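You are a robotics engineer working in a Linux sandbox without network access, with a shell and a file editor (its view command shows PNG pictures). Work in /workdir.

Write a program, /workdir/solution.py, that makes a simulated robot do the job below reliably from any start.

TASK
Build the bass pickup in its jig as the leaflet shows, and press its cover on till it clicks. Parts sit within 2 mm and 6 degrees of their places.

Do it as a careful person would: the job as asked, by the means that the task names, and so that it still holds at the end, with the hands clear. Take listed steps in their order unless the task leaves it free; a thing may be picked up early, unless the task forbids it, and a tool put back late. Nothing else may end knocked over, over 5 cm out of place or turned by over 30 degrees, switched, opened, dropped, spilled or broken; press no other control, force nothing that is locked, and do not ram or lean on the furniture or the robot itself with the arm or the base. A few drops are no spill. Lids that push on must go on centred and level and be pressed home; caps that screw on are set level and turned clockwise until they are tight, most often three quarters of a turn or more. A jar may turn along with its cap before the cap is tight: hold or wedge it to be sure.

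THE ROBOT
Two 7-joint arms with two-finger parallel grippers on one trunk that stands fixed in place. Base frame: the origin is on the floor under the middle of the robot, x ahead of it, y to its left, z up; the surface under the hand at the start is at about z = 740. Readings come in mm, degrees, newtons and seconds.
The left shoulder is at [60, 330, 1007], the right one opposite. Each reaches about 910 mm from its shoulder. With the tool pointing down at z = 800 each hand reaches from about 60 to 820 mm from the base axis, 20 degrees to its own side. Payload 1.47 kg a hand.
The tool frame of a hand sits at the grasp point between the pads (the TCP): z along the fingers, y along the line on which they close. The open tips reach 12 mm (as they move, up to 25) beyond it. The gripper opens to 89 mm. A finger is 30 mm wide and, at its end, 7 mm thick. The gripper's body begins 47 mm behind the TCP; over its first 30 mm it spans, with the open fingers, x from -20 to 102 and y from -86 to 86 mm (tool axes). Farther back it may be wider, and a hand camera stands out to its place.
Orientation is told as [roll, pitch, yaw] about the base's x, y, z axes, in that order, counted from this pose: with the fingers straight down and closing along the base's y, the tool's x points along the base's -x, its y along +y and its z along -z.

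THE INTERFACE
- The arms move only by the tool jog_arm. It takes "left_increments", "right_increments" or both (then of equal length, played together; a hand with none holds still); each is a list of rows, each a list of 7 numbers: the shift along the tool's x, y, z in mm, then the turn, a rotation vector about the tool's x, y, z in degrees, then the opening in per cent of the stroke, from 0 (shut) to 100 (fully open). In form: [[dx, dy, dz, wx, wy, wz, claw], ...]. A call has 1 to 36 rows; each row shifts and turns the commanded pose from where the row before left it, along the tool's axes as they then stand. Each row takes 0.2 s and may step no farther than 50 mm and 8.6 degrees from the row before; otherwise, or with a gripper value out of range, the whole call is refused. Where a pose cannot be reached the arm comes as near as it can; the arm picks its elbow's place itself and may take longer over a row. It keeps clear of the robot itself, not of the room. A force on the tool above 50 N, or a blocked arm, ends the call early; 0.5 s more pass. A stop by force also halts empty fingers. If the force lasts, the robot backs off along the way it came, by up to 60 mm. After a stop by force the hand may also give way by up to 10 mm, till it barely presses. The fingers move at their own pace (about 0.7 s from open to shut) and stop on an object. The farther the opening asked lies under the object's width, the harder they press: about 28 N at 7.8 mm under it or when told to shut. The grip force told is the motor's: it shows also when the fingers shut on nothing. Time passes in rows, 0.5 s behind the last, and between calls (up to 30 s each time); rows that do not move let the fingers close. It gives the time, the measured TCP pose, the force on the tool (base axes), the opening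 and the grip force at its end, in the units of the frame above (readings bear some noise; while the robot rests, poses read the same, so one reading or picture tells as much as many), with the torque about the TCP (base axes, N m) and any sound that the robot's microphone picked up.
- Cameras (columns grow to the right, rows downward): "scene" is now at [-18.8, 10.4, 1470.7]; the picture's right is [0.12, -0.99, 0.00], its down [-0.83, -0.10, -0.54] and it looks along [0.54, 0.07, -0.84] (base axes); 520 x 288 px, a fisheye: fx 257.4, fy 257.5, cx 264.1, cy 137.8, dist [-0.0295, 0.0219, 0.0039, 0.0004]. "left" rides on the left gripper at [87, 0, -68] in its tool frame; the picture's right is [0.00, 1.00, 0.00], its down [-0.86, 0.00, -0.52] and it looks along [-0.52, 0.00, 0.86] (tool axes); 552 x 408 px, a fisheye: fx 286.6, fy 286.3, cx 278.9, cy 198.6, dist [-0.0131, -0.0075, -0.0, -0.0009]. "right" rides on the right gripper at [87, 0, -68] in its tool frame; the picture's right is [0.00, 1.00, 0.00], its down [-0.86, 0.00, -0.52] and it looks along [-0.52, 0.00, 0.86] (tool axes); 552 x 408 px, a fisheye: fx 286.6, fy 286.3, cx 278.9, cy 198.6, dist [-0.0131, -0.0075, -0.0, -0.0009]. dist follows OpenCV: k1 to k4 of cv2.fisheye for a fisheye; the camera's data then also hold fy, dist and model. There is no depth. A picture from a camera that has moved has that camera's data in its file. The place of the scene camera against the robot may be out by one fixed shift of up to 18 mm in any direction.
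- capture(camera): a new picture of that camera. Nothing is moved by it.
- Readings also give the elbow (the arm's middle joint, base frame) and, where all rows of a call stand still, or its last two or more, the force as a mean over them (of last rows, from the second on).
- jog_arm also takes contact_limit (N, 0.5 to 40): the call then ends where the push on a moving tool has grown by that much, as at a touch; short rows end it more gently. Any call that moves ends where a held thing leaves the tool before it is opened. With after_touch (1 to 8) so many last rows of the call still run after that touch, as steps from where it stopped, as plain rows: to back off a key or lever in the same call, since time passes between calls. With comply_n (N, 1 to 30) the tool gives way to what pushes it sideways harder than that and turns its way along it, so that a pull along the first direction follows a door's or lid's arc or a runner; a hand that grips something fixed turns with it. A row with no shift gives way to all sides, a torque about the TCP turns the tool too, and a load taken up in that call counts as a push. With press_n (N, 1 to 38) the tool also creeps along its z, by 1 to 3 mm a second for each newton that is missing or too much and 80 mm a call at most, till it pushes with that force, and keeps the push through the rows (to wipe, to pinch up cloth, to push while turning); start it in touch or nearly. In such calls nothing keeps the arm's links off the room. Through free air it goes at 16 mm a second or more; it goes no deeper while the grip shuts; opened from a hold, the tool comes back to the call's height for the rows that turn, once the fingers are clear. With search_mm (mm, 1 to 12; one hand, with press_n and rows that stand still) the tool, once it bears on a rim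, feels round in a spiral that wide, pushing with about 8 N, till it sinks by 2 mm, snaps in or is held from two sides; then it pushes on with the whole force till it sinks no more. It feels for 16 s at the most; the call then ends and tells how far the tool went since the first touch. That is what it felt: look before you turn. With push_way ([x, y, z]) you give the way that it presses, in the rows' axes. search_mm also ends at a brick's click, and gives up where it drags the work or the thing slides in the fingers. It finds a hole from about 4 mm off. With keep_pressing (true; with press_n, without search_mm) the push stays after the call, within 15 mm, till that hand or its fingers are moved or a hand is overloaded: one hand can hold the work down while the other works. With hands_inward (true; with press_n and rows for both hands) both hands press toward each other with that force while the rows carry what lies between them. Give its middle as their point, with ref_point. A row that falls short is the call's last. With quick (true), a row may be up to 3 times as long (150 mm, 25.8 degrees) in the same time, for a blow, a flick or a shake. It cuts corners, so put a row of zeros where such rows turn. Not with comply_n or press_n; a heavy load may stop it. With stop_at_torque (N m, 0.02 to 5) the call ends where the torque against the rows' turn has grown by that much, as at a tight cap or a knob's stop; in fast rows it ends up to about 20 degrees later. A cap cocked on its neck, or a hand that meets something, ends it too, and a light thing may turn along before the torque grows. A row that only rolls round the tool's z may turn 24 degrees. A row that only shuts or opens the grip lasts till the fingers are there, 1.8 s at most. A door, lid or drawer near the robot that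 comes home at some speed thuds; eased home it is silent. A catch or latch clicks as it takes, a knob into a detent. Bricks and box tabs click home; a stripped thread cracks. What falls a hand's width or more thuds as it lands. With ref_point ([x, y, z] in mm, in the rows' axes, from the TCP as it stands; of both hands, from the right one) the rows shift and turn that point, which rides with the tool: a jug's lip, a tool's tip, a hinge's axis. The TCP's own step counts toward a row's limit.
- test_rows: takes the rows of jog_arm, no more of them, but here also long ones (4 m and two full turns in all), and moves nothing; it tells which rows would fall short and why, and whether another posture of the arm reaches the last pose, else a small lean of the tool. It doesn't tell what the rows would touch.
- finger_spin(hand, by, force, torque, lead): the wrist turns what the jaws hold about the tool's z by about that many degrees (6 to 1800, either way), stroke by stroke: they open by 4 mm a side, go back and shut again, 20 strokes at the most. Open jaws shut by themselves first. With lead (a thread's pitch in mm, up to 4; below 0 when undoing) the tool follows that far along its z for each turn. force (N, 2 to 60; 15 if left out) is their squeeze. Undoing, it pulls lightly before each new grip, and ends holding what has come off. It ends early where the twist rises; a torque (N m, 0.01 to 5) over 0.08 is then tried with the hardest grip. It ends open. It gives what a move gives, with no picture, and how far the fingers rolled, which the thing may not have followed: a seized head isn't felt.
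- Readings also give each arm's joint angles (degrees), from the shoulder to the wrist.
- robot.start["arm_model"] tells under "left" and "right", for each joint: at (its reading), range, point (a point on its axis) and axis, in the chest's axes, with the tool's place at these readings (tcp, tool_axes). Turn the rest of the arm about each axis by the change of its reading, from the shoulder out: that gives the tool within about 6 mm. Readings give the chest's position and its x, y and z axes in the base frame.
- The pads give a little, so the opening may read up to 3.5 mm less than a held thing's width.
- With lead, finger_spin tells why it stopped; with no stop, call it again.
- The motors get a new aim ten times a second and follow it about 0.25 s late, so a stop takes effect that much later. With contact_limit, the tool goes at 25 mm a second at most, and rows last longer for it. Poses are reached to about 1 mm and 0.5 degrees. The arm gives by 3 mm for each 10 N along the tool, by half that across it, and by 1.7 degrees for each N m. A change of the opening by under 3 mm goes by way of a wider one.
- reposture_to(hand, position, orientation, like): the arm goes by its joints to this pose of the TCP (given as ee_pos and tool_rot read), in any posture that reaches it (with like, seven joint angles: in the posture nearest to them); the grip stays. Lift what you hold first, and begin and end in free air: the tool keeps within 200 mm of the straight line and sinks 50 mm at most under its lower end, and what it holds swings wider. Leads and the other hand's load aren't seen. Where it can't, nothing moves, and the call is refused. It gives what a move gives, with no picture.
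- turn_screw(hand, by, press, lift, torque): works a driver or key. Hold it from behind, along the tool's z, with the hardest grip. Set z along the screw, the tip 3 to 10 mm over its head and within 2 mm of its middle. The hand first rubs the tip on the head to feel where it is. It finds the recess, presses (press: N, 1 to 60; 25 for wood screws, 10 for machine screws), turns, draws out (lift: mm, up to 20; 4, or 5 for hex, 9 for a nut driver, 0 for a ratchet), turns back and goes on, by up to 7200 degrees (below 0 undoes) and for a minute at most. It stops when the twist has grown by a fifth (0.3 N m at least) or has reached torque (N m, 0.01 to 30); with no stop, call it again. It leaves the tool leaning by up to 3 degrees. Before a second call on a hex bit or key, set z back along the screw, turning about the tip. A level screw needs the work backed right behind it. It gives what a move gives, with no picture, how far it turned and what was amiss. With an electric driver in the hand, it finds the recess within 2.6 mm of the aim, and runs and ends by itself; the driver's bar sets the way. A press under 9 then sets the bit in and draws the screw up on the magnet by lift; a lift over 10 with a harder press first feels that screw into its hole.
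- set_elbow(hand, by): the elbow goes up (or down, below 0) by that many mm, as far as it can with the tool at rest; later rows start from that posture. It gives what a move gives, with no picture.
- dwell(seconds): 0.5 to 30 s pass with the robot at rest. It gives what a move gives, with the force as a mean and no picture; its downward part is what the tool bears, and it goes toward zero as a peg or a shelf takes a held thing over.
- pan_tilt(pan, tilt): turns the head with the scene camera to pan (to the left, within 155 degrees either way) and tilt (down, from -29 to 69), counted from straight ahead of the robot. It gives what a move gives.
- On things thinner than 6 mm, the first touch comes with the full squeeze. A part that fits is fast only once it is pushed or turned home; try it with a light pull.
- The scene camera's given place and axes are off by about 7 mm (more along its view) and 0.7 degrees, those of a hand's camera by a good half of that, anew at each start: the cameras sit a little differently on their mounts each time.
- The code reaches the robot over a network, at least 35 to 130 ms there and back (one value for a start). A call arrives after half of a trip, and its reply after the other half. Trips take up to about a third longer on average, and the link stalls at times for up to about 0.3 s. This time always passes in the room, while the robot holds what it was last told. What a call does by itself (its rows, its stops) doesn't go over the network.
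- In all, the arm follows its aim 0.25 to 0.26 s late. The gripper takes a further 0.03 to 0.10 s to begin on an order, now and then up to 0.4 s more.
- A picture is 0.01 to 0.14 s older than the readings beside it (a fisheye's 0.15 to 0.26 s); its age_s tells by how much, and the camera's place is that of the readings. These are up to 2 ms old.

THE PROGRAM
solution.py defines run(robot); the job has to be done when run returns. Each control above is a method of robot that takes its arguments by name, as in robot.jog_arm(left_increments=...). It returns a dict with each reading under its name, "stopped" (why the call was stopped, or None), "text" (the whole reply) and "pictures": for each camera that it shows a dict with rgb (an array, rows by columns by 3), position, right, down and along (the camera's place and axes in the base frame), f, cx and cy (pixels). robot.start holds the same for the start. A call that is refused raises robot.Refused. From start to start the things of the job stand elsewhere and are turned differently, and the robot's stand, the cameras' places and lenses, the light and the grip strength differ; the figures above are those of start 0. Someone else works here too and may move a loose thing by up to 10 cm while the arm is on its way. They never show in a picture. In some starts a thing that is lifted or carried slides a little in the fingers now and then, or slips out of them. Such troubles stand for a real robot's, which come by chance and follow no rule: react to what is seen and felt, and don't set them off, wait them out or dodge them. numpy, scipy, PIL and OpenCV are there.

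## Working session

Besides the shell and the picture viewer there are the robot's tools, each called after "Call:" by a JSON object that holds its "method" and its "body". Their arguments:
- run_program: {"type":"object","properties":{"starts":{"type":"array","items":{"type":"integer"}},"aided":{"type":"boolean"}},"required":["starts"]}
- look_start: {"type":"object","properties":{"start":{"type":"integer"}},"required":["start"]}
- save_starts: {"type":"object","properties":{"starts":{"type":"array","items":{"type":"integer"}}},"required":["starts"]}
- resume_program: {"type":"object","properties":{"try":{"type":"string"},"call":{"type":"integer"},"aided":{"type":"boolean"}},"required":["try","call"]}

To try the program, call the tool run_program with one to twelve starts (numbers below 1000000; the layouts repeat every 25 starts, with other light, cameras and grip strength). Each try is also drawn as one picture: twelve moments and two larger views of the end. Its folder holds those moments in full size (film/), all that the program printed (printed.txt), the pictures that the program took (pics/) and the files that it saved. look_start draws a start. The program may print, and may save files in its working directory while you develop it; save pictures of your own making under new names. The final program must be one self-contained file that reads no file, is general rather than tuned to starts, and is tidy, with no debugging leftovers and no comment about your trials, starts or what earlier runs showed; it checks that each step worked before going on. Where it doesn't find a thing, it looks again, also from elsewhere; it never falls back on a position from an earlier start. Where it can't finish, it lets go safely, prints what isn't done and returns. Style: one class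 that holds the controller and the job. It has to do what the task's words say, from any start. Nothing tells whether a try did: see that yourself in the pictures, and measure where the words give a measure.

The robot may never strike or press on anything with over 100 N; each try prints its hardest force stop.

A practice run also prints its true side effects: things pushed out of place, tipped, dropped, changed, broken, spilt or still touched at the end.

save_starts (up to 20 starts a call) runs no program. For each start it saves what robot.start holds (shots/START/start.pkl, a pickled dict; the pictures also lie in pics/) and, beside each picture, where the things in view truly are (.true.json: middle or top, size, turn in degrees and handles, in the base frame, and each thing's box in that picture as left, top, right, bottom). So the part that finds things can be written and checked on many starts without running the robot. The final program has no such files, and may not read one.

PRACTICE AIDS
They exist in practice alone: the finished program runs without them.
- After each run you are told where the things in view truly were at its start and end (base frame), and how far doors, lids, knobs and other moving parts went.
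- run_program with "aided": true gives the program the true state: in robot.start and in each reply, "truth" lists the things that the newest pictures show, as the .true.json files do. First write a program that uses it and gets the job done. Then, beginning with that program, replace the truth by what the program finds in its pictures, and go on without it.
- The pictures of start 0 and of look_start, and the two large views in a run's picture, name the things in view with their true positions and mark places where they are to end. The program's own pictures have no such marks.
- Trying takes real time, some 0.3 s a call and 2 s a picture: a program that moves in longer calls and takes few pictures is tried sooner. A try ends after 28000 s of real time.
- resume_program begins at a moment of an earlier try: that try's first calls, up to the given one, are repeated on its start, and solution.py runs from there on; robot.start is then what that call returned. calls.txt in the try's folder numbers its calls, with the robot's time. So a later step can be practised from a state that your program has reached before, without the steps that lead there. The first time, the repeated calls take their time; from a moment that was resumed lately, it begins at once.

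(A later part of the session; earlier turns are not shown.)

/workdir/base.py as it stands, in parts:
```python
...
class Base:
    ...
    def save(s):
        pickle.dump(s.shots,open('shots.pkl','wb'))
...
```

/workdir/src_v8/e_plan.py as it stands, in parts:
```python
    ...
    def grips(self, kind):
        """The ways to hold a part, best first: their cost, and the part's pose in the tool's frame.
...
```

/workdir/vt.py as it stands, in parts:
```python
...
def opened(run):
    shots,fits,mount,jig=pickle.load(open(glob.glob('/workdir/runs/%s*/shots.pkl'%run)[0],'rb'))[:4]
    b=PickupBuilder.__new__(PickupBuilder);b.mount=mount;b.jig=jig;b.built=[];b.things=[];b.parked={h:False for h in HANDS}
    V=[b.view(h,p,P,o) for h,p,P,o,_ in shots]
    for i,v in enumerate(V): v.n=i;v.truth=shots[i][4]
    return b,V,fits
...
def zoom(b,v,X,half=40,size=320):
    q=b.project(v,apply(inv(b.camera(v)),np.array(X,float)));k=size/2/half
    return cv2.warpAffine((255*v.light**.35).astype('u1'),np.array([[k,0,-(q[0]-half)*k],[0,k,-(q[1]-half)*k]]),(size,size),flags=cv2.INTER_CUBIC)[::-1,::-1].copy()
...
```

Call:
{"method": "run_program", "body": {"starts": [321,200,201,202,203,204,205,206,212,213,214,320], "aided": true}}

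```text
start 321: the program ran to its end; ended at 1058 s after 748 calls; force stops 0; side effects: none; picture: runs/054_start321/film.png
truly, at the start (base frame, mm): pickup baseplate middle [618.0, 273.0, 750.0], turned -160.0 degrees; ferrite bar middle [498.0, -11.0, 757.0], turned -97.0 degrees; wound coil middle [623.0, 164.0, 746.0], turned 129.0 degrees; wound coil middle [754.0, 142.0, 746.0], turned 26.0 degrees; pole piece middle [578.0, -32.0, 752.0], turned -159.0 degrees; pole piece middle [728.0, -6.0, 752.0], turned 159.0 degrees; pole piece middle [503.0, -195.0, 752.0], turned 124.0 degrees; pole piece middle [777.0, -167.0, 752.0], turned 88.0 degrees; pole piece middle [627.0, -115.0, 752.0], turned 177.0 degrees; pole piece middle [561.0, -275.0, 752.0], turned -52.0 degrees; pole piece middle [780.0, 13.0, 752.0], turned -156.0 degrees; pole piece middle [755.0, -134.0, 752.0], turned -133.0 degrees; pickup cover middle [593.0, -198.0, 750.0], turned 87.0 degrees; magnet rest middle [498.0, -11.0, 747.0], turned -97.0 degrees; pole holder middle [685.0, -180.0, 747.0], turned -90.0 degrees
truly, at the end (base frame, mm): pickup baseplate middle [675.0, 10.0, 769.0], turned 90.0 degrees; wound coil middle [686.0, 10.0, 773.0], turned 89.0 degrees; wound coil middle [663.0, 10.0, 773.0], turned -90.0 degrees; pole piece middle [687.0, 1.0, 773.0], turned -153.0 degrees; pole piece middle [663.0, -19.0, 773.0], turned -170.0 degrees; pole piece middle [687.0, 38.0, 773.0], turned 145.0 degrees; pole piece middle [663.0, 20.0, 773.0], turned 99.0 degrees; pole piece middle [686.0, -18.0, 773.0], turned -157.0 degrees; pole piece middle [686.0, 20.0, 773.0], turned -34.0 degrees; pole piece middle [663.0, 1.0, 773.0], turned -144.0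 degrees; pole piece middle [663.0, 39.0, 773.0], turned -126.0 degrees; pickup cover middle [675.0, 10.0, 773.0], turned 90.0 degrees
Setback: FAULT bar
Setback: FAULT bar
FAULT shove baseplate, mode 2
Setback: the baseplate does not sit in its seat
FAULT cover depth
The pickup is built and its cover has clicked.
built 13 robot time 1058.5 real 1149

start 200: the program ran to its end; ended at 1143 s after 784 calls; force stops 0; side effects: none; picture: runs/054_start200/film.png
truly, at the start (base frame, mm): pickup baseplate middle [588.0, 238.0, 750.0], turned -102.0 degrees; ferrite bar middle [541.0, 103.0, 757.0], turned -97.0 degrees; wound coil middle [603.0, 36.0, 746.0], turned -95.0 degrees; wound coil middle [699.0, 322.0, 746.0], turned 147.0 degrees; pole piece middle [491.0, 215.0, 752.0], turned 129.0 degrees; pole piece middle [683.0, 192.0, 752.0], turned 156.0 degrees; pole piece middle [575.0, -75.0, 752.0], turned 37.0 degrees; pole piece middle [759.0, 115.0, 752.0], turned -86.0 degrees; pole piece middle [503.0, -90.0, 752.0], turned 81.0 degrees; pole piece middle [671.0, 261.0, 752.0], turned 5.0 degrees; pole piece middle [558.0, -3.0, 752.0], turned 38.0 degrees; pole piece middle [592.0, 159.0, 752.0], turned 63.0 degrees; pickup cover middle [531.0, -176.0, 750.0], turned 173.0 degrees; magnet rest middle [541.0, 103.0, 747.0], turned -97.0 degrees; pole holder middle [685.0, -130.0, 747.0], turned -90.0 degrees
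truly, at the end (base frame, mm): pole piece middle [687.0, 89.0, 773.0], turned 129.0 degrees; pole piece middle [664.0, 51.0, 773.0], turned 137.0 degrees; pole piece middle [687.0, 32.0, 773.0], turned 52.0 degrees; pole piece middle [664.0, 32.0, 773.0], turned -69.0 degrees; pole piece middle [687.0, 70.0, 773.0], turned 95.0 degrees; pole piece middle [664.0, 69.0, 773.0], turned -16.0 degrees; pole piece middle [687.0, 51.0, 773.0], turned 38.0 degrees; pole piece middle [664.0, 88.0, 773.0], turned 63.0 degrees; pickup cover middle [675.0, 60.0, 773.0], turned 90.0 degrees; magnet rest middle [541.0, 103.0, 747.0], turned -97.0 degrees
Setback: the baseplate is no longer where it was
FAULT shove baseplate, mode 0
Setback: the baseplate does not sit in its seat
Setback: the bar is not to be seen
FAULT cover depth
The pickup is built and its cover has clicked.
built 13 robot time 1143.1 real 1258

start 201: the program ran to its end; ended at 1406 s after 981 calls; force stops 0; side effects: none; picture: runs/054_start201/film.png
truly, at the start (base frame, mm): pickup baseplate middle [536.0, 199.0, 750.0], turned -108.0 degrees; ferrite bar middle [515.0, -15.0, 757.0], turned -90.0 degrees; wound coil middle [599.0, 104.0, 746.0], turned 18.0 degrees; wound coil middle [702.0, 105.0, 746.0], turned -91.0 degrees; pole piece middle [691.0, -394.0, 752.0], turned -159.0 degrees; pole piece middle [726.0, -375.0, 752.0], turned -150.0 degrees; pole piece middle [766.0, -276.0, 752.0], turned 74.0 degrees; pole piece middle [606.0, -268.0, 752.0], turned -78.0 degrees; pole piece middle [600.0, 43.0, 752.0], turned 117.0 degrees; pole piece middle [766.0, -186.0, 752.0], turned -128.0 degrees; pole piece middle [747.0, -72.0, 752.0], turned -82.0 degrees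; pole piece middle [505.0, -360.0, 752.0], turned -45.0 degrees; pickup cover middle [515.0, -147.0, 750.0], turned -14.0 degrees; magnet rest middle [515.0, -15.0, 747.0], turned -90.0 degrees; pole holder middle [685.0, -230.0, 747.0], turned -90.0 degrees
truly, at the end (base frame, mm): pickup baseplate middle [675.0, -39.0, 769.0], turned -90.0 degrees; wound coil middle [687.0, -39.0, 773.0], turned 90.0 degrees; wound coil middle [663.0, -39.0, 773.0], turned -90.0 degrees; pole piece middle [687.0, -67.0, 773.0], turned -121.0 degrees; pole piece middle [663.0, -10.0, 773.0], turned -115.0 degrees; pole piece middle [663.0, -49.0, 773.0], turned 104.0 degrees; pole piece middle [687.0, -48.0, 773.0], turned -50.0 degrees; pole piece middle [686.0, -29.0, 773.0], turned 155.0 degrees; pole piece middle [663.0, -67.0, 773.0], turned -128.0 degrees; pole piece middle [663.0, -30.0, 773.0], turned -56.0 degrees; pole piece middle [686.0, -10.0, 773.0], turned 176.0 degrees; pickup cover middle [675.0, -39.0, 773.0], turned 90.0 degrees; pole holder middle [685.0, -230.0, 747.0], turned -90.0 degrees
Setback: FAULT bar
Setback: FAULT bar
Setback: the pole slipped out of the fingers
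FAULT cover depth
The pickup is built and its cover has clicked.
built 13 robot time 1406.2 real 1480

start 202: the program ran to its end; ended at 1044 s after 724 calls; force stops 0; side effects: none; picture: runs/054_start202/film.png
truly, at the start (base frame, mm): pickup baseplate middle [446.0, 225.0, 751.0], turned -139.0 degrees; ferrite bar middle [459.0, 71.0, 757.0], turned -105.0 degrees; wound coil middle [621.0, 312.0, 746.0], turned 33.0 degrees; wound coil middle [636.0, 205.0, 746.0], turned 55.0 degrees; pole piece middle [509.0, -151.0, 752.0], turned -92.0 degrees; pole piece middle [421.0, -22.0, 752.0], turned 12.0 degrees; pole piece middle [642.0, -77.0, 752.0], turned 169.0 degrees; pole piece middle [675.0, 88.0, 752.0], turned 153.0 degrees; pole piece middle [366.0, 147.0, 752.0], turned -79.0 degrees; pole piece middle [749.0, -172.0, 752.0], turned -42.0 degrees; pole piece middle [457.0, -48.0, 752.0], turned 25.0 degrees; pole piece middle [616.0, -239.0, 752.0], turned 37.0 degrees; pickup cover middle [416.0, -166.0, 750.0], turned -46.0 degrees; magnet rest middle [459.0, 71.0, 747.0], turned -105.0 degrees; pole holder middle [585.0, -130.0, 747.0], turned -90.0 degrees
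truly, at the end (base frame, mm): pickup baseplate middle [575.0, 60.0, 769.0], turned 90.0 degrees; wound coil middle [587.0, 60.0, 773.0], turned -90.0 degrees; wound coil middle [564.0, 60.0, 773.0], turned -90.0 degrees; pole piece middle [588.0, 32.0, 773.0], turned -83.0 degrees; pole piece middle [587.0, 70.0, 773.0], turned 26.0 degrees; pole piece middle [564.0, 70.0, 773.0], turned 124.0 degrees; pole piece middle [564.0, 51.0, 773.0], turned -157.0 degrees; pole piece middle [587.0, 89.0, 773.0], turned -84.0 degrees; pole piece middle [587.0, 51.0, 773.0], turned 46.0 degrees; pole piece middle [564.0, 89.0, 773.0], turned 63.0 degrees; pickup cover middle [575.0, 60.0, 773.0], turned 90.0 degrees; tuning machine middle [655.0, -574.0, 758.0], turned -90.0 degrees; tuning machine middle [656.0, -636.0, 758.0], turned -90.0 degrees; pole holder middle [585.0, -130.0, 747.0], turned -90.0 degrees; magnet rest middle [459.0, 71.0, 747.0], turned -105.0 degrees
FAULT shove baseplate, mode 0
Setback: the baseplate does not sit in its seat
Setback: the bar is not to be seen
FAULT cover depth
The pickup is built and its cover has clicked.
built 13 robot time 1044.3 real 1106

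start 203: the program ran to its end; ended at 2597 s after 1744 calls; force stops 0; side effects: none; picture: runs/054_start203/film.png
truly, at the start (base frame, mm): pickup baseplate middle [518.0, 202.0, 750.0], turned 65.0 degrees; ferrite bar middle [441.0, 34.0, 757.0], turned -95.0 degrees; wound coil middle [661.0, 234.0, 746.0], turned 36.0 degrees; wound coil middle [651.0, 141.0, 746.0], turned 168.0 degrees; pole piece middle [506.0, 6.0, 752.0], turned 168.0 degrees; pole piece middle [474.0, -198.0, 752.0], turned 3.0 degrees; pole piece middle [582.0, -362.0, 752.0], turned -102.0 degrees; pole piece middle [697.0, -75.0, 752.0], turned -63.0 degrees; pole piece middle [569.0, -188.0, 752.0], turned -179.0 degrees; pole piece middle [543.0, 122.0, 752.0], turned 62.0 degrees; pole piece middle [524.0, -185.0, 752.0], turned -74.0 degrees; pickup cover middle [502.0, -103.0, 750.0], turned -126.0 degrees; magnet rest middle [441.0, 34.0, 747.0], turned -95.0 degrees; pole holder middle [635.0, -180.0, 747.0], turned -90.0 degrees
truly, at the end (base frame, mm): pickup baseplate middle [625.0, 10.0, 769.0], turned -90.0 degrees; ferrite bar middle [624.0, 11.0, 764.0], turned -90.0 degrees; wound coil middle [613.0, 10.0, 773.0], turned -90.0 degrees; wound coil middle [636.0, 11.0, 773.0], turned 90.0 degrees; pole piece middle [636.0, 20.0, 773.0], turned 157.0 degrees; pole piece middle [636.0, 39.0, 773.0], turned 24.0 degrees; pole piece middle [661.0, -97.0, 745.0], turned -51.0 degrees; pole piece middle [697.0, -75.0, 752.0], turned -63.0 degrees; pole piece middle [613.0, 39.0, 773.0], turned -160.0 degrees; pole piece middle [636.0, -17.0, 773.0], turned 61.0 degrees; pole piece middle [636.0, 1.0, 773.0], turned -56.0 degrees; pole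 piece middle [681.0, 24.0, 752.0], turned -37.0 degrees; pickup cover middle [502.0, -103.0, 750.0], turned -126.0 degrees; pole holder middle [635.0, -183.0, 747.0], turned -90.0 degrees
Setback: FAULT bar
Setback: FAULT bar
FAULT shove baseplate, mode 2
Setback: the baseplate does not sit in its seat
Setback: the pole slipped out of the fingers
Setback: the fingers missed the fallen pole
Setback: the fingers missed the fallen pole
Setback: the fingers missed the fallen pole
Setback: the fingers missed the fallen pole
Setback: the fingers missed the fallen pole
Setback: the fingers missed the fallen pole
Not done: seating the pole, seating the pole, seating the pole, seating the cover, pressing the cover home.
built 9 robot time 2596.8 real 2833

start 204: the program ran to its end; ended at 1039 s after 700 calls; force stops 0; side effects: none; picture: runs/054_start204/film.png
truly, at the start (base frame, mm): pickup baseplate middle [508.0, 157.0, 751.0], turned -170.0 degrees; ferrite bar middle [517.0, -23.0, 757.0], turned -96.0 degrees; wound coil middle [617.0, 221.0, 746.0], turned 131.0 degrees; wound coil middle [740.0, 186.0, 746.0], turned -146.0 degrees; pole piece middle [587.0, 18.0, 752.0], turned 63.0 degrees; pole piece middle [592.0, 111.0, 752.0], turned -75.0 degrees; pole piece middle [602.0, -303.0, 752.0], turned -123.0 degrees; pole piece middle [632.0, -303.0, 752.0], turned 95.0 degrees; pole piece middle [496.0, 67.0, 752.0], turned 124.0 degrees; pole piece middle [582.0, -264.0, 752.0], turned 27.0 degrees; pole piece middle [521.0, -222.0, 752.0], turned -114.0 degrees; pole piece middle [451.0, -79.0, 752.0], turned 68.0 degrees; pickup cover middle [570.0, -142.0, 750.0], turned -143.0 degrees; magnet rest middle [517.0, -23.0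, 747.0], turned -96.0 degrees; pole holder middle [685.0, -180.0, 747.0], turned -90.0 degrees
truly, at the end (base frame, mm): pickup baseplate middle [675.0, 10.0, 769.0], turned 90.0 degrees; wound coil middle [686.0, 10.0, 773.0], turned 91.0 degrees; wound coil middle [664.0, 10.0, 773.0], turned 90.0 degrees; pole piece middle [663.0, 39.0, 773.0], turned 60.0 degrees; pole piece middle [663.0, 20.0, 773.0], turned -95.0 degrees; pole piece middle [663.0, 1.0, 773.0], turned -94.0 degrees; pole piece middle [664.0, -18.0, 773.0], turned 134.0 degrees; pole piece middle [686.0, 20.0, 773.0], turned 115.0 degrees; pole piece middle [686.0, -19.0, 773.0], turned 58.0 degrees; pole piece middle [686.0, 0.0, 773.0], turned -102.0 degrees; pole piece middle [686.0, 38.0, 773.0], turned 83.0 degrees; pickup cover middle [675.0, 10.0, 773.0], turned -90.0 degrees
Setback: FAULT bar
Setback: FAULT bar
Setback: the coil slipped out of the fingers
FAULT cover depth
The pickup is built and its cover has clicked.
built 13 robot time 1038.9 real 1082

start 205: the program ran to its end; ended at 1150 s after 786 calls; force stops 0; side effects: none; picture: runs/054_start205/film.png
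truly, at the start (base frame, mm): pickup baseplate middle [461.0, 280.0, 750.0], turned 66.0 degrees; ferrite bar middle [464.0, 36.0, 757.0], turned -89.0 degrees; wound coil middle [546.0, 7.0, 746.0], turned 101.0 degrees; wound coil middle [515.0, 171.0, 746.0], turned 153.0 degrees; pole piece middle [551.0, -90.0, 752.0], turned 75.0 degrees; pole piece middle [444.0, -73.0, 752.0], turned -171.0 degrees; pole piece middle [531.0, -118.0, 752.0], turned -20.0 degrees; pole piece middle [615.0, -241.0, 752.0], turned -62.0 degrees; pole piece middle [505.0, 115.0, 752.0], turned 55.0 degrees; pole piece middle [742.0, -193.0, 752.0], turned 35.0 degrees; pole piece middle [706.0, -99.0, 752.0], turned 30.0 degrees; pole piece middle [670.0, -227.0, 752.0], turned 21.0 degrees; pickup cover middle [542.0, -229.0, 750.0], turned -93.0 degrees; magnet rest middle [464.0, 36.0, 747.0], turned -89.0 degrees; pole holder middle [635.0, -130.0, 747.0], turned -90.0 degrees
truly, at the end (base frame, mm): pickup baseplate middle [625.0, 60.0, 769.0], turned -90.0 degrees; wound coil middle [614.0, 60.0, 773.0], turned 90.0 degrees; wound coil middle [637.0, 60.0, 773.0], turned 90.0 degrees; pole piece middle [637.0, 32.0, 773.0], turned 98.0 degrees; pole piece middle [637.0, 88.0, 773.0], turned -150.0 degrees; pole piece middle [637.0, 51.0, 773.0], turned -12.0 degrees; pole piece middle [614.0, 89.0, 773.0], turned -50.0 degrees; pole piece middle [637.0, 69.0, 773.0], turned 50.0 degrees; pole piece middle [614.0, 51.0, 773.0], turned 66.0 degrees; pole piece middle [614.0, 70.0, 773.0], turned 39.0 degrees; pickup cover middle [625.0, 60.0, 773.0], turned -90.0 degrees; tuning machine middle [705.0, -574.0, 758.0], turned -90.0 degrees
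Setback: FAULT bar
Setback: FAULT bar
FAULT shove baseplate, mode 2
Setback: the baseplate does not sit in its seat
FAULT cover depth
The pickup is built and its cover has clicked.
built 13 robot time 1149.5 real 1252

start 206: the program ran to its end; ended at 1176 s after 792 calls; force stops 0; side effects: none; picture: runs/054_start206/film.png
truly, at the start (base frame, mm): pickup baseplate middle [615.0, 140.0, 751.0], turned -7.0 degrees; ferrite bar middle [508.0, 78.0, 757.0], turned -109.0 degrees; wound coil middle [433.0, -33.0, 746.0], turned 90.0 degrees; wound coil middle [478.0, 182.0, 746.0], turned -157.0 degrees; pole piece middle [732.0, -7.0, 752.0], turned -39.0 degrees; pole piece middle [728.0, -163.0, 752.0], turned -136.0 degrees; pole piece middle [741.0, -55.0, 752.0], turned -85.0 degrees; pole piece middle [541.0, -60.0, 752.0], turned -109.0 degrees; pole piece middle [733.0, 31.0, 752.0], turned -101.0 degrees; pole piece middle [738.0, -117.0, 752.0], turned -11.0 degrees; pole piece middle [740.0, -316.0, 752.0], turned -132.0 degrees; pickup cover middle [520.0, -129.0, 750.0], turned -158.0 degrees; pole holder middle [635.0, -180.0, 747.0], turned -90.0 degrees; magnet rest middle [508.0, 78.0, 747.0], turned -109.0 degrees
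truly, at the end (base frame, mm): pole piece middle [636.0, 1.0, 773.0], turned -86.0 degrees; pole piece middle [637.0, 20.0, 773.0], turned 166.0 degrees; pole piece middle [614.0, 1.0, 773.0], turned -136.0 degrees; pole piece middle [637.0, 39.0, 773.0], turned -97.0 degrees; pole piece middle [637.0, -18.0, 773.0], turned -56.0 degrees; pole piece middle [614.0, 39.0, 773.0], turned -77.0 degrees; pole piece middle [614.0, -18.0, 773.0], turned -2.0 degrees; pole piece middle [614.0, 20.0, 773.0], turned -56.0 degrees; pickup cover middle [625.0, 10.0, 773.0], turned 90.0 degrees; pole holder middle [635.0, -180.0, 747.0], turned -90.0 degrees; magnet rest middle [508.0, 78.0, 747.0], turned -109.0 degrees
Setback: FAULT bar
Setback: FAULT bar
FAULT shove baseplate, mode 2
Setback: the baseplate does not sit in its seat
FAULT cover depth
The pickup is built and its cover has clicked.
built 13 robot time 1175.8 real 1302

start 212: the program ran to its end; ended at 1138 s after 763 calls; force stops 0; side effects: none; picture: runs/054_start212/film.png
truly, at the start (base frame, mm): pickup baseplate middle [482.0, 97.0, 750.0], turned 16.0 degrees; ferrite bar middle [485.0, -90.0, 757.0], turned -90.0 degrees; wound coil middle [628.0, 93.0, 746.0], turned -51.0 degrees; wound coil middle [738.0, 168.0, 746.0], turned 85.0 degrees; pole piece middle [537.0, 0.0, 752.0], turned 105.0 degrees; pole piece middle [539.0, -73.0, 752.0], turned -29.0 degrees; pole piece middle [728.0, -29.0, 752.0], turned 80.0 degrees; pole piece middle [694.0, -335.0, 752.0], turned -86.0 degrees; pole piece middle [668.0, 13.0, 752.0], turned 125.0 degrees; pole piece middle [528.0, -342.0, 752.0], turned 137.0 degrees; pole piece middle [505.0, -406.0, 752.0], turned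 -112.0 degrees; pole piece middle [710.0, -205.0, 752.0], turned -54.0 degrees; pickup cover middle [512.0, -215.0, 750.0], turned -56.0 degrees; magnet rest middle [485.0, -90.0, 747.0], turned -90.0 degrees; pole holder middle [635.0, -280.0, 747.0], turned -90.0 degrees
truly, at the end (base frame, mm): pickup baseplate middle [625.0, -90.0, 769.0], turned -90.0 degrees; ferrite bar middle [625.0, -90.0, 764.0], turned 90.0 degrees; wound coil middle [637.0, -90.0, 773.0], turned -91.0 degrees; wound coil middle [614.0, -90.0, 773.0], turned -90.0 degrees; pole piece middle [637.0, -100.0, 773.0], turned 98.0 degrees; pole piece middle [636.0, -118.0, 773.0], turned -35.0 degrees; pole piece middle [614.0, -119.0, 773.0], turned 97.0 degrees; pole piece middle [613.0, -81.0, 773.0], turned -46.0 degrees; pole piece middle [614.0, -62.0, 773.0], turned 89.0 degrees; pole piece middle [637.0, -81.0, 773.0], turned 169.0 degrees; pole piece middle [637.0, -62.0, 773.0], turned -81.0 degrees; pole piece middle [613.0, -100.0, 773.0], turned -118.0 degrees; pickup cover middle [625.0, -90.0, 773.0], turned 90.0 degrees; pole holder middle [635.0, -280.0, 747.0], turned -90.0 degrees; magnet rest middle [485.0, -90.0, 747.0], turned -90.0 degrees
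Setback: FAULT bar
Setback: FAULT bar
FAULT shove baseplate, mode 2
Setback: the baseplate does not sit in its seat
FAULT cover depth
The pickup is built and its cover has clicked.
built 13 robot time 1137.6 real 1283

start 213: the program ran to its end; ended at 1079 s after 753 calls; force stops 0; side effects: none; picture: runs/054_start213/film.png
truly, at the start (base frame, mm): pickup baseplate middle [499.0, 149.0, 750.0], turned 177.0 degrees; ferrite bar middle [567.0, -72.0, 757.0], turned -86.0 degrees; wound coil middle [591.0, 186.0, 746.0], turned 102.0 degrees; wound coil middle [735.0, 115.0, 746.0], turned -105.0 degrees; pole piece middle [669.0, 107.0, 752.0], turned 22.0 degrees; pole piece middle [651.0, 64.0, 752.0], turned -143.0 degrees; pole piece middle [558.0, -230.0, 752.0], turned -168.0 degrees; pole piece middle [747.0, -173.0, 752.0], turned 14.0 degrees; pole piece middle [520.0, -154.0, 752.0], turned 45.0 degrees; pole piece middle [577.0, 17.0, 752.0], turned 115.0 degrees; pole piece middle [563.0, -144.0, 752.0], turned -7.0 degrees; pole piece middle [502.0, -94.0, 752.0], turned -165.0 degrees; pickup cover middle [577.0, -393.0, 750.0], turned -33.0 degrees; magnet rest middle [567.0, -72.0, 747.0], turned -86.0 degrees; pole holder middle [685.0, -230.0, 747.0], turned -90.0 degrees; leaflet middle [905.0, 63.0, 873.0], turned -92.0 degrees
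truly, at the end (base frame, mm): pickup baseplate middle [675.0, -40.0, 769.0], turned -90.0 degrees; ferrite bar middle [675.0, -40.0, 764.0], turned -90.0 degrees; wound coil middle [687.0, -40.0, 773.0], turned 90.0 degrees; wound coil middle [664.0, -40.0, 773.0], turned -90.0 degrees; pole piece middle [664.0, -49.0, 773.0], turned 17.0 degrees; pole piece middle [664.0, -30.0, 773.0], turned 179.0 degrees; pole piece middle [687.0, -49.0, 773.0], turned -155.0 degrees; pole piece middle [664.0, -68.0, 773.0], turned -51.0 degrees; pole piece middle [688.0, -30.0, 773.0], turned 56.0 degrees; pole piece middle [664.0, -11.0, 773.0], turned 105.0 degrees; pole piece middle [687.0, -69.0, 773.0], turned 10.0 degrees; pole piece middle [687.0, -11.0, 773.0], turned -163.0 degrees; pickup cover middle [675.0, -40.0, 773.0], turned 90.0 degrees; pole holder middle [685.0, -230.0, 747.0], turned -90.0 degrees
Setback: FAULT bar
Setback: FAULT bar
FAULT shove baseplate, mode 2
Setback: the baseplate does not sit in its seat
FAULT cover depth
The pickup is built and its cover has clicked.
built 13 robot time 1079.0 real 1163

start 214: the program ran to its end; ended at 1022 s after 722 calls; force stops 0; side effects: none; picture: runs/054_start214/film.png
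truly, at the start (base frame, mm): pickup baseplate middle [569.0, 89.0, 750.0], turned -110.0 degrees; ferrite bar middle [505.0, -44.0, 757.0], turned -81.0 degrees; wound coil middle [572.0, 223.0, 746.0], turned -121.0 degrees; wound coil middle [742.0, 132.0, 746.0], turned -20.0 degrees; pole piece middle [604.0, -131.0, 752.0], turned -6.0 degrees; pole piece middle [491.0, 61.0, 752.0], turned 86.0 degrees; pole piece middle [772.0, -154.0, 752.0], turned 121.0 degrees; pole piece middle [537.0, -332.0, 752.0], turned -151.0 degrees; pole piece middle [623.0, -328.0, 752.0], turned -179.0 degrees; pole piece middle [590.0, -315.0, 752.0], turned 102.0 degrees; pole piece middle [790.0, -321.0, 752.0], turned 75.0 degrees; pole piece middle [785.0, -121.0, 752.0], turned -60.0 degrees; pickup cover middle [540.0, -175.0, 750.0], turned -65.0 degrees; pole holder middle [685.0, -230.0, 747.0], turned -90.0 degrees; magnet rest middle [505.0, -44.0, 747.0], turned -81.0 degrees
truly, at the end (base frame, mm): pickup baseplate middle [675.0, -40.0, 769.0], turned -90.0 degrees; ferrite bar middle [675.0, -41.0, 764.0], turned -90.0 degrees; wound coil middle [687.0, -40.0, 773.0], turned -90.0 degrees; wound coil middle [664.0, -40.0, 773.0], turned -90.0 degrees; pole piece middle [687.0, -69.0, 773.0], turned -42.0 degrees; pole piece middle [687.0, -12.0, 773.0], turned 59.0 degrees; pole piece middle [664.0, -31.0, 773.0], turned 79.0 degrees; pole piece middle [664.0, -50.0, 773.0], turned -35.0 degrees; pickup cover middle [675.0, -40.0, 773.0], turned 90.0 degrees; pole holder middle [685.0, -230.0, 747.0], turned -90.0 degrees
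Setback: FAULT bar
Setback: FAULT bar
FAULT cover depth
The pickup is built and its cover has clicked.
built 13 robot time 1021.9 real 1080

start 320: the program ran to its end; ended at 1234 s after 861 calls; force stops 0; side effects: none; picture: runs/054_start320/film.png
truly, at the start (base frame, mm): pickup baseplate middle [552.0, 340.0, 750.0], turned -41.0 degrees; ferrite bar middle [615.0, 121.0, 757.0], turned -85.0 degrees; wound coil middle [640.0, 341.0, 746.0], turned -101.0 degrees; wound coil middle [714.0, 302.0, 746.0], turned 82.0 degrees; pole piece middle [626.0, -220.0, 752.0], turned -28.0 degrees; pole piece middle [646.0, 254.0, 752.0], turned 61.0 degrees; pole piece middle [634.0, 50.0, 752.0], turned -96.0 degrees; pole piece middle [665.0, -123.0, 752.0], turned -177.0 degrees; pole piece middle [798.0, 116.0, 752.0], turned -144.0 degrees; pole piece middle [550.0, 4.0, 752.0], turned -90.0 degrees; pole piece middle [810.0, 38.0, 752.0], turned -120.0 degrees; pole piece middle [696.0, -190.0, 752.0], turned -3.0 degrees; pickup cover middle [600.0, -51.0, 750.0], turned 171.0 degrees; magnet rest middle [615.0, 121.0, 747.0], turned -85.0 degrees; pole holder middle [735.0, -80.0, 747.0], turned -90.0 degrees
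truly, at the end (base frame, mm): pole piece middle [737.0, 120.0, 773.0], turned -11.0 degrees; pole piece middle [737.0, 82.0, 773.0], turned 37.0 degrees; pole piece middle [737.0, 101.0, 773.0], turned -122.0 degrees; pole piece middle [713.0, 139.0, 773.0], turned -172.0 degrees; pole piece middle [714.0, 101.0, 773.0], turned -161.0 degrees; pole piece middle [737.0, 139.0, 773.0], turned -52.0 degrees; pole piece middle [714.0, 82.0, 773.0], turned -144.0 degrees; pole piece middle [714.0, 120.0, 773.0], turned 14.0 degrees; pickup cover middle [725.0, 110.0, 773.0], turned 90.0 degrees
Setback: the baseplate slipped out of the fingers
FAULT shove baseplate, mode 0
Setback: the baseplate does not sit in its seat
Setback: the bar is not to be seen
Setback: the pole cannot be seated as it is held
FAULT cover depth
The pickup is built and its cover has clicked.
built 13 robot time 1234.5 real 1336
```

```bash
cd /workdir; cp final_v3.py solution.py; cp runs/054_start203/shots.pkl keep203.pkl; awk '/the pole slipped/{f=1} f' runs/054_start203/log.txt | grep -v "  find \|survey\|search pole\|find_stray pole" | sed 's/  */ /g' | cut -c1-260 | head -64
```

```text
 938.6 SETBACK in insert the pole slipped out of the fingers
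1038.4 search fallen pole [135, 136, 137] t 7 0.71 [658.21 -94.01 740.01 -0.2 -1.75 37.85]
1038.4 search fallen pole [119, 120, 121] t 14 0.70 [655.32 -95.79 741.02 -0.13 15.21 39.52]
1094.1 search fallen pole [139, 140, 141] t 5 0.65 [657.53 -94.17 740.37 -0.87 2.01 37.38]
1094.1 -> find_stray [<kind=fallen pole pose=[658.21 -94.01 740.04 0. 0. 37.85] astray=True>]
1094.1 drag <kind=fallen pole pose=[658.21 -94.01 740.04 0. 0. 37.85] astray=True> [ -9.57 -12.28 2. 0. 0. 0. ]
1094.1 slide <kind=fallen pole pose=[658.21 -94.01 740.04 0. 0. 37.85] astray=True> [[663.21 -89.01 740.04 0. 0. 37.85], [668.21 -89.01 740.04 0. 0. 37.85], [673.21 -89.01 740.04 0. 0. 37.85], [678.21 -89.01 740.04 0. 0. 37.85], [683.21 -94.01 740.04 0. 0. 37.
1111.9 fit ?:? [143] [656.38 -94.21 740.04 -0. -0. 37.76] q 0.50 d [-1.56 0.96 0. -0. -0. -0.09]
1113.9 shut 0.00 22.40
1116.5 fit ?:? [144] [656.09 -94.6 740.05 -0. -0. 37.34] q 0.61 d [-0.47 -0.13 0. -0. -0. -0.43]
1120.3 feel True at [657. -95. 773.8] miss [ 0.91 -0.4 9.4 ] F [-0.10, -0.30, 0.50]
1125.8 ~~ NEW pole piece [661.00, -96.00, 747.00] -33.00 102 jog_arm [684. -93.4 773.3]
1127.1 ~~ NEW pole piece [659.00, -96.00, 745.00] -53.00 90 jog_arm [684. -94.4 778.9]
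1128.4 -> slide right
1220.0 search fallen pole [161, 162, 163] t 6 0.60 [660.47 -94.95 740.49 0.37 -3.58 38.21]
1220.0 search fallen pole [145, 146, 147] t 13 0.78 [657. -97.47 743.69 0.89 16.33 38.65]
1220.0 -> find_stray [<kind=fallen pole pose=[660.47 -94.95 740.04 0. 0. 38.21] astray=True>]
1220.0 drag <kind=fallen pole pose=[660.47 -94.95 740.04 0. 0. 38.21] astray=True> [ -9.57 -12.28 2. 0. 0. 0. ]
1220.0 slide <kind=fallen pole pose=[660.47 -94.95 740.04 0. 0. 38.21] astray=True> [[665.47 -89.95 740.04 0. 0. 38.21], [670.47 -89.95 740.04 0. 0. 38.21], [675.47 -89.95 740.04 0. 0. 38.21], [680.47 -89.95 740.04 0. 0. 38.21], [685.47 -89.95 740.04 0. 0. 38.
1251.0 fit ?:? [165] [658.34 -95.58 740.03 -0. -0. 37.54] q 0.50 d [-2.06 0.82 -0.01 -0. -0. -0.67]
1252.7 shut 0.00 23.10
1255.3 fit ?:? [166] [658.13 -95.69 740.04 -0. -0. 36.1 ] q 0.54 d [-0.23 0.05 0. -0. 0. -1.44]
1259.2 feel True at [651.9 -95. 773.5] miss [ 0.59 -0.52 9.1 ] F [0.60, 0.10, -0.50]
1267.2 -> slide right
1358.7 search fallen pole [183, 184, 185] t 7 0.70 [659.36 -94.77 740.12 -0.82 0.65 36.65]
1358.7 search fallen pole [167, 168, 169] t 14 0.82 [660.51 -93.51 741.93 -0.88 -15.25 38.36]
1358.7 -> find_stray [<kind=fallen pole pose=[659.36 -94.77 740.04 0. 0. 36.65] astray=True>]
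1358.7 drag <kind=fallen pole pose=[659.36 -94.77 740.04 0. 0. 36.65] astray=True> [ -9.57 -12.28 2. 0. 0. 0. ]
1358.7 slide <kind=fallen pole pose=[659.36 -94.77 740.04 0. 0. 36.65] astray=True> [[664.36 -94.77 740.04 0. 0. 36.65], [669.36 -94.77 740.04 0. 0. 36.65], [674.36 -94.77 740.04 0. 0. 36.65]]
1390.7 fit ?:? [187] [659.42 -94.52 740.08 0. 0. 36.96] q 0.50 d [0.2 0.16 0.04 0. 0. 0.3 ]
1392.4 shut 0.00 23.10
1395.0 fit ?:? [188] [658.59 -96.22 740.06 0. -0. 39.27] q 0.60 d [-1.68 -0.86 0.01 0. -0. 2.32]
1398.9 feel True at [659.2 -96.5 773.6] miss [ 0.61 -0.28 9.18] F [0.40, 0.50, -0.30]
1405.3 -> slide right
1497.1 search fallen pole [205, 206, 207] t 6 0.60 [659.52 -94.41 739.99 -0.23 -0.81 37.81]
1497.1 search fallen pole [189, 190, 191] t 12 0.84 [656.33 -96.88 745.01 2.52 16.26 39.6 ]
1497.1 -> find_stray [<kind=fallen pole pose=[659.52 -94.41 740.04 0. 0. 37.81] astray=True>]
1497.1 take <item=<kind=fallen pole pose=[659.52 -94.41 740.04 0. 0. 37.81] astray=True> hand=right held=[-23.1 0. 27.14 170.19 0. 180. ] pose=[660.7 -93.49 775.65 170.19 -0. 37.81] margin=6.00 cost=27.70 direct=False>
1524.2 fit ?:? [209] [659.6 -94.63 740.06 0. 0. 37.56] q 0.88 d [-0.08 -0.22 0.02 0. 0. -0.25]
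1528.6 fit ?:? [210] [658.4 -94.41 740.02 -0. -0. 36.46] q 0.56 d [-0.81 0.9 -0.04 -0. -0. -1.1 ]
1533.1 feel False at [659.6 -93.6 775.2] miss [-0. -0.08 -0.44] F [0.20, 0.60, -0.20]
1534.7 shut 0.00 22.20
1536.0 SETBACK in take the fingers missed the fallen pole
1635.3 search fallen pole [227, 228, 229] t 5 0.68 [660.35 -95.99 739.95 -0.39 0.9 36.58]
1635.3 search fallen pole [211, 212, 213] t 13 0.74 [657.1 -98.12 745.25 5.44 17.51 38.88]
1635.3 -> find_stray [<kind=fallen pole pose=[660.35 -95.99 740.04 0. 0. 36.58] astray=True>]
1635.3 take <item=<kind=fallen pole pose=[660.35 -95.99 740.04 0. 0. 36.58] astray=True> hand=right held=[-23.1 0. 27.14 170.19 0. 180. ] pose=[661.41 -94.94 775.65 170.19 -0. 44.58] margin=9.25 cost=33.78 direct=False>
1662.4 fit ?:? [231] [658.73 -96.75 740.05 -0. -0. 36.28] q 0.53 d [-1.76 0.35 0.01 -0. -0. -0.3 ]
1666.8 fit ?:? [232] [659.49 -95.8 740.01 -0. -0. 37.08] q 0.44 d [ 1.17 0.32 -0.03 -0. -0. 0.8 ]
1666.8 fit ?:? [232] [661.01 -99.2 740.05 0. -0. 36.9 ] q 0.50 d [ 0.39 -3.32 0. 0. 0. 0.62]
1671.3 feel False at [662.9 -98.2 776.9] miss [ 0.83 -0.06 1.25] F [1.10, -0.20, 0.70]
1672.1 feel False at [663.1 -97.7 776. ] miss [1.03 0.44 1.22] F [0.60, 0.60, 3.00]
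1673.6 ~~ NEW pole piece [661.00, -98.00, 745.00] -53.00 90 jog_arm [662.8 -98. 777.1]
1673.6 shut 0.00 22.20
1675.8 SETBACK in take the fingers missed the fallen pole
1774.9 search fallen pole [249, 250, 251] t 7 0.64 [660.48 -95.51 740.79 -0.85 0.45 36.79]
1774.9 search fallen pole [233, 234, 235] t 12 0.73 [660.08 -95.5 737.86 -0.28 -7.09 39.34]
1774.9 -> find_stray [<kind=fallen pole pose=[660.48 -95.51 740.04 0. 0. 36.79] astray=True>]
1774.9 take <item=<kind=fallen pole pose=[660.48 -95.51 740.04 0. 0. 36.79] astray=True> hand=right held=[-23.1 0. 27.14 170.19 0. 180. ] pose=[661.68 -94.61 775.65 170.19 -0. 36.79] margin=6.00 cost=23.06 direct=False>
1801.8 fit ?:? [253] [659.58 -95.87 740.04 -0. -0. 36.86] q 0.53 d [-0.94 0.25 0. -0. -0. 0.07]
1806.1 fit ?:? [254] [659.37 -95.24 740.02 0. -0. 37.02] q 0.66 d [ 0.22 0.63 -0.02 0. -0. 0.15]
1810.6 feel False at [660.3 -94.2 775.6] miss [-0.26 0.14 -0.04] F [0.40, 0.60, 0.10]
1812.2 shut 0.30 21.80
1813.5 ~~ NEW pole piece [657.00, -92.00, 745.00] 127.00 90 jog_arm [660.2 -94.1 775.5]
```

```bash
cd /workdir; awk '$1>1812' runs/054_start203/log.txt | grep "take\|NEW\|shut\|feel\|drag" | sed 's/  */ /g' | cut -c1-230 | head -40; cat > d7.py <<'E'
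from vt import *
from PIL import Image
b,V,F=opened('054_start203')
ims=[zoom(b,V[n],(659,-95,745),70,400) for n in (205,206,207,208,209,210,232,254)]
Image.fromarray(np.vstack([np.hstack(ims[:4]),np.hstack(ims[4:])])).save('v/a.png')
b.tries=1;b.chance=np.random.default_rng(0)
for c,h in b.grips('fallen pole'):
    if abs(h[0,3]+23.1)<.2 and abs(h[1,1])>.9: print(c,h)
E
python3 d7.py
```

```text
1812.2 shut 0.30 21.80
1813.5 ~~ NEW pole piece [657.00, -92.00, 745.00] 127.00 90 jog_arm [660.2 -94.1 775.5]
1813.5 SETBACK in take the fingers missed the fallen pole
1912.5 take <item=<kind=fallen pole pose=[656.86 -92.4 739.1 0.03 -5.27 38.16] astray=True> hand=right held=[-23.1 0. 27.14 170.19 0. 180. ] pose=[ 655.46 -93.52 774.7 -167.28 -0.02 38.13] margin=6.00 cost=33.14 direct=False>
1946.7 feel False at [657.3 -93.2 774.4] miss [ 0.51 -0.05 -0.36] F [-0.60, 0.30, 0.30]
1948.2 shut 0.10 22.20
1949.6 SETBACK in take the fingers missed the fallen pole
2049.8 take <item=<kind=fallen pole pose=[660.98 -96.11 740.04 0. 0. 39.54] astray=True> hand=right held=[-22.3 0. 26.12 170.19 0. 180. ] pose=[662.13 -95.16 774.35 170.19 -0. 39.54] margin=6.00 cost=18.75 direct=False>
2084.0 feel False at [661.5 -95. 774.7] miss [ 0.53 -0.07 0.33] F [0.00, -0.90, 0.30]
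2085.4 shut 0.00 20.50
2087.1 SETBACK in take the fingers missed the fallen pole
2186.2 take <item=<kind=fallen pole pose=[656.7 -91.98 739.25 -0.16 -4.86 38.62] astray=True> hand=right held=[-22.3 0. 26.12 170.19 0. 180. ] pose=[655.53 -92.79 773.56 167.37 -0.12 38.75] margin=6.00 cost=27.02 direct=False>
2221.1 feel False at [656.7 -91.7 774.4] miss [ 0.35 -0.2 0.78] F [0.30, -0.50, 0.10]
2222.7 shut 0.10 22.10
2224.0 ~~ NEW pole piece [654.00, -89.00, 745.00] 127.00 90 jog_arm [656.4 -91.4 774. ]
2224.0 SETBACK in take the fingers missed the fallen pole
2324.7 drag <kind=fallen pole pose=[654.4 -89.05 739.47 -0.27 -4.18 37.33] astray=True> [ -9.57 -12.28 2. 0. 0. 0. ]
2341.5 shut 0.00 19.60
2348.1 feel True at [654.2 -89.4 773.6] miss [0.28 0.22 9.78] F [0.30, -0.20, 0.00]
2447.9 drag <kind=fallen pole pose=[656.36 -91.32 740.04 0. 0. 36.82] astray=True> [ -9.57 -12.28 2. 0. 0. 0. ]
2480.3 shut 0.10 19.40
2486.9 feel True at [652.6 -88.3 773.6] miss [-0.36 0.1 9.18] F [-1.10, 0.50, 0.10]
12.533333333333333 [[ -0.79  -0.     0.62 -23.1 ]
 [  0.     1.     0.     0.  ]
 [ -0.62  -0.    -0.79  27.14]
 [  0.     0.     0.     1.  ]]
```

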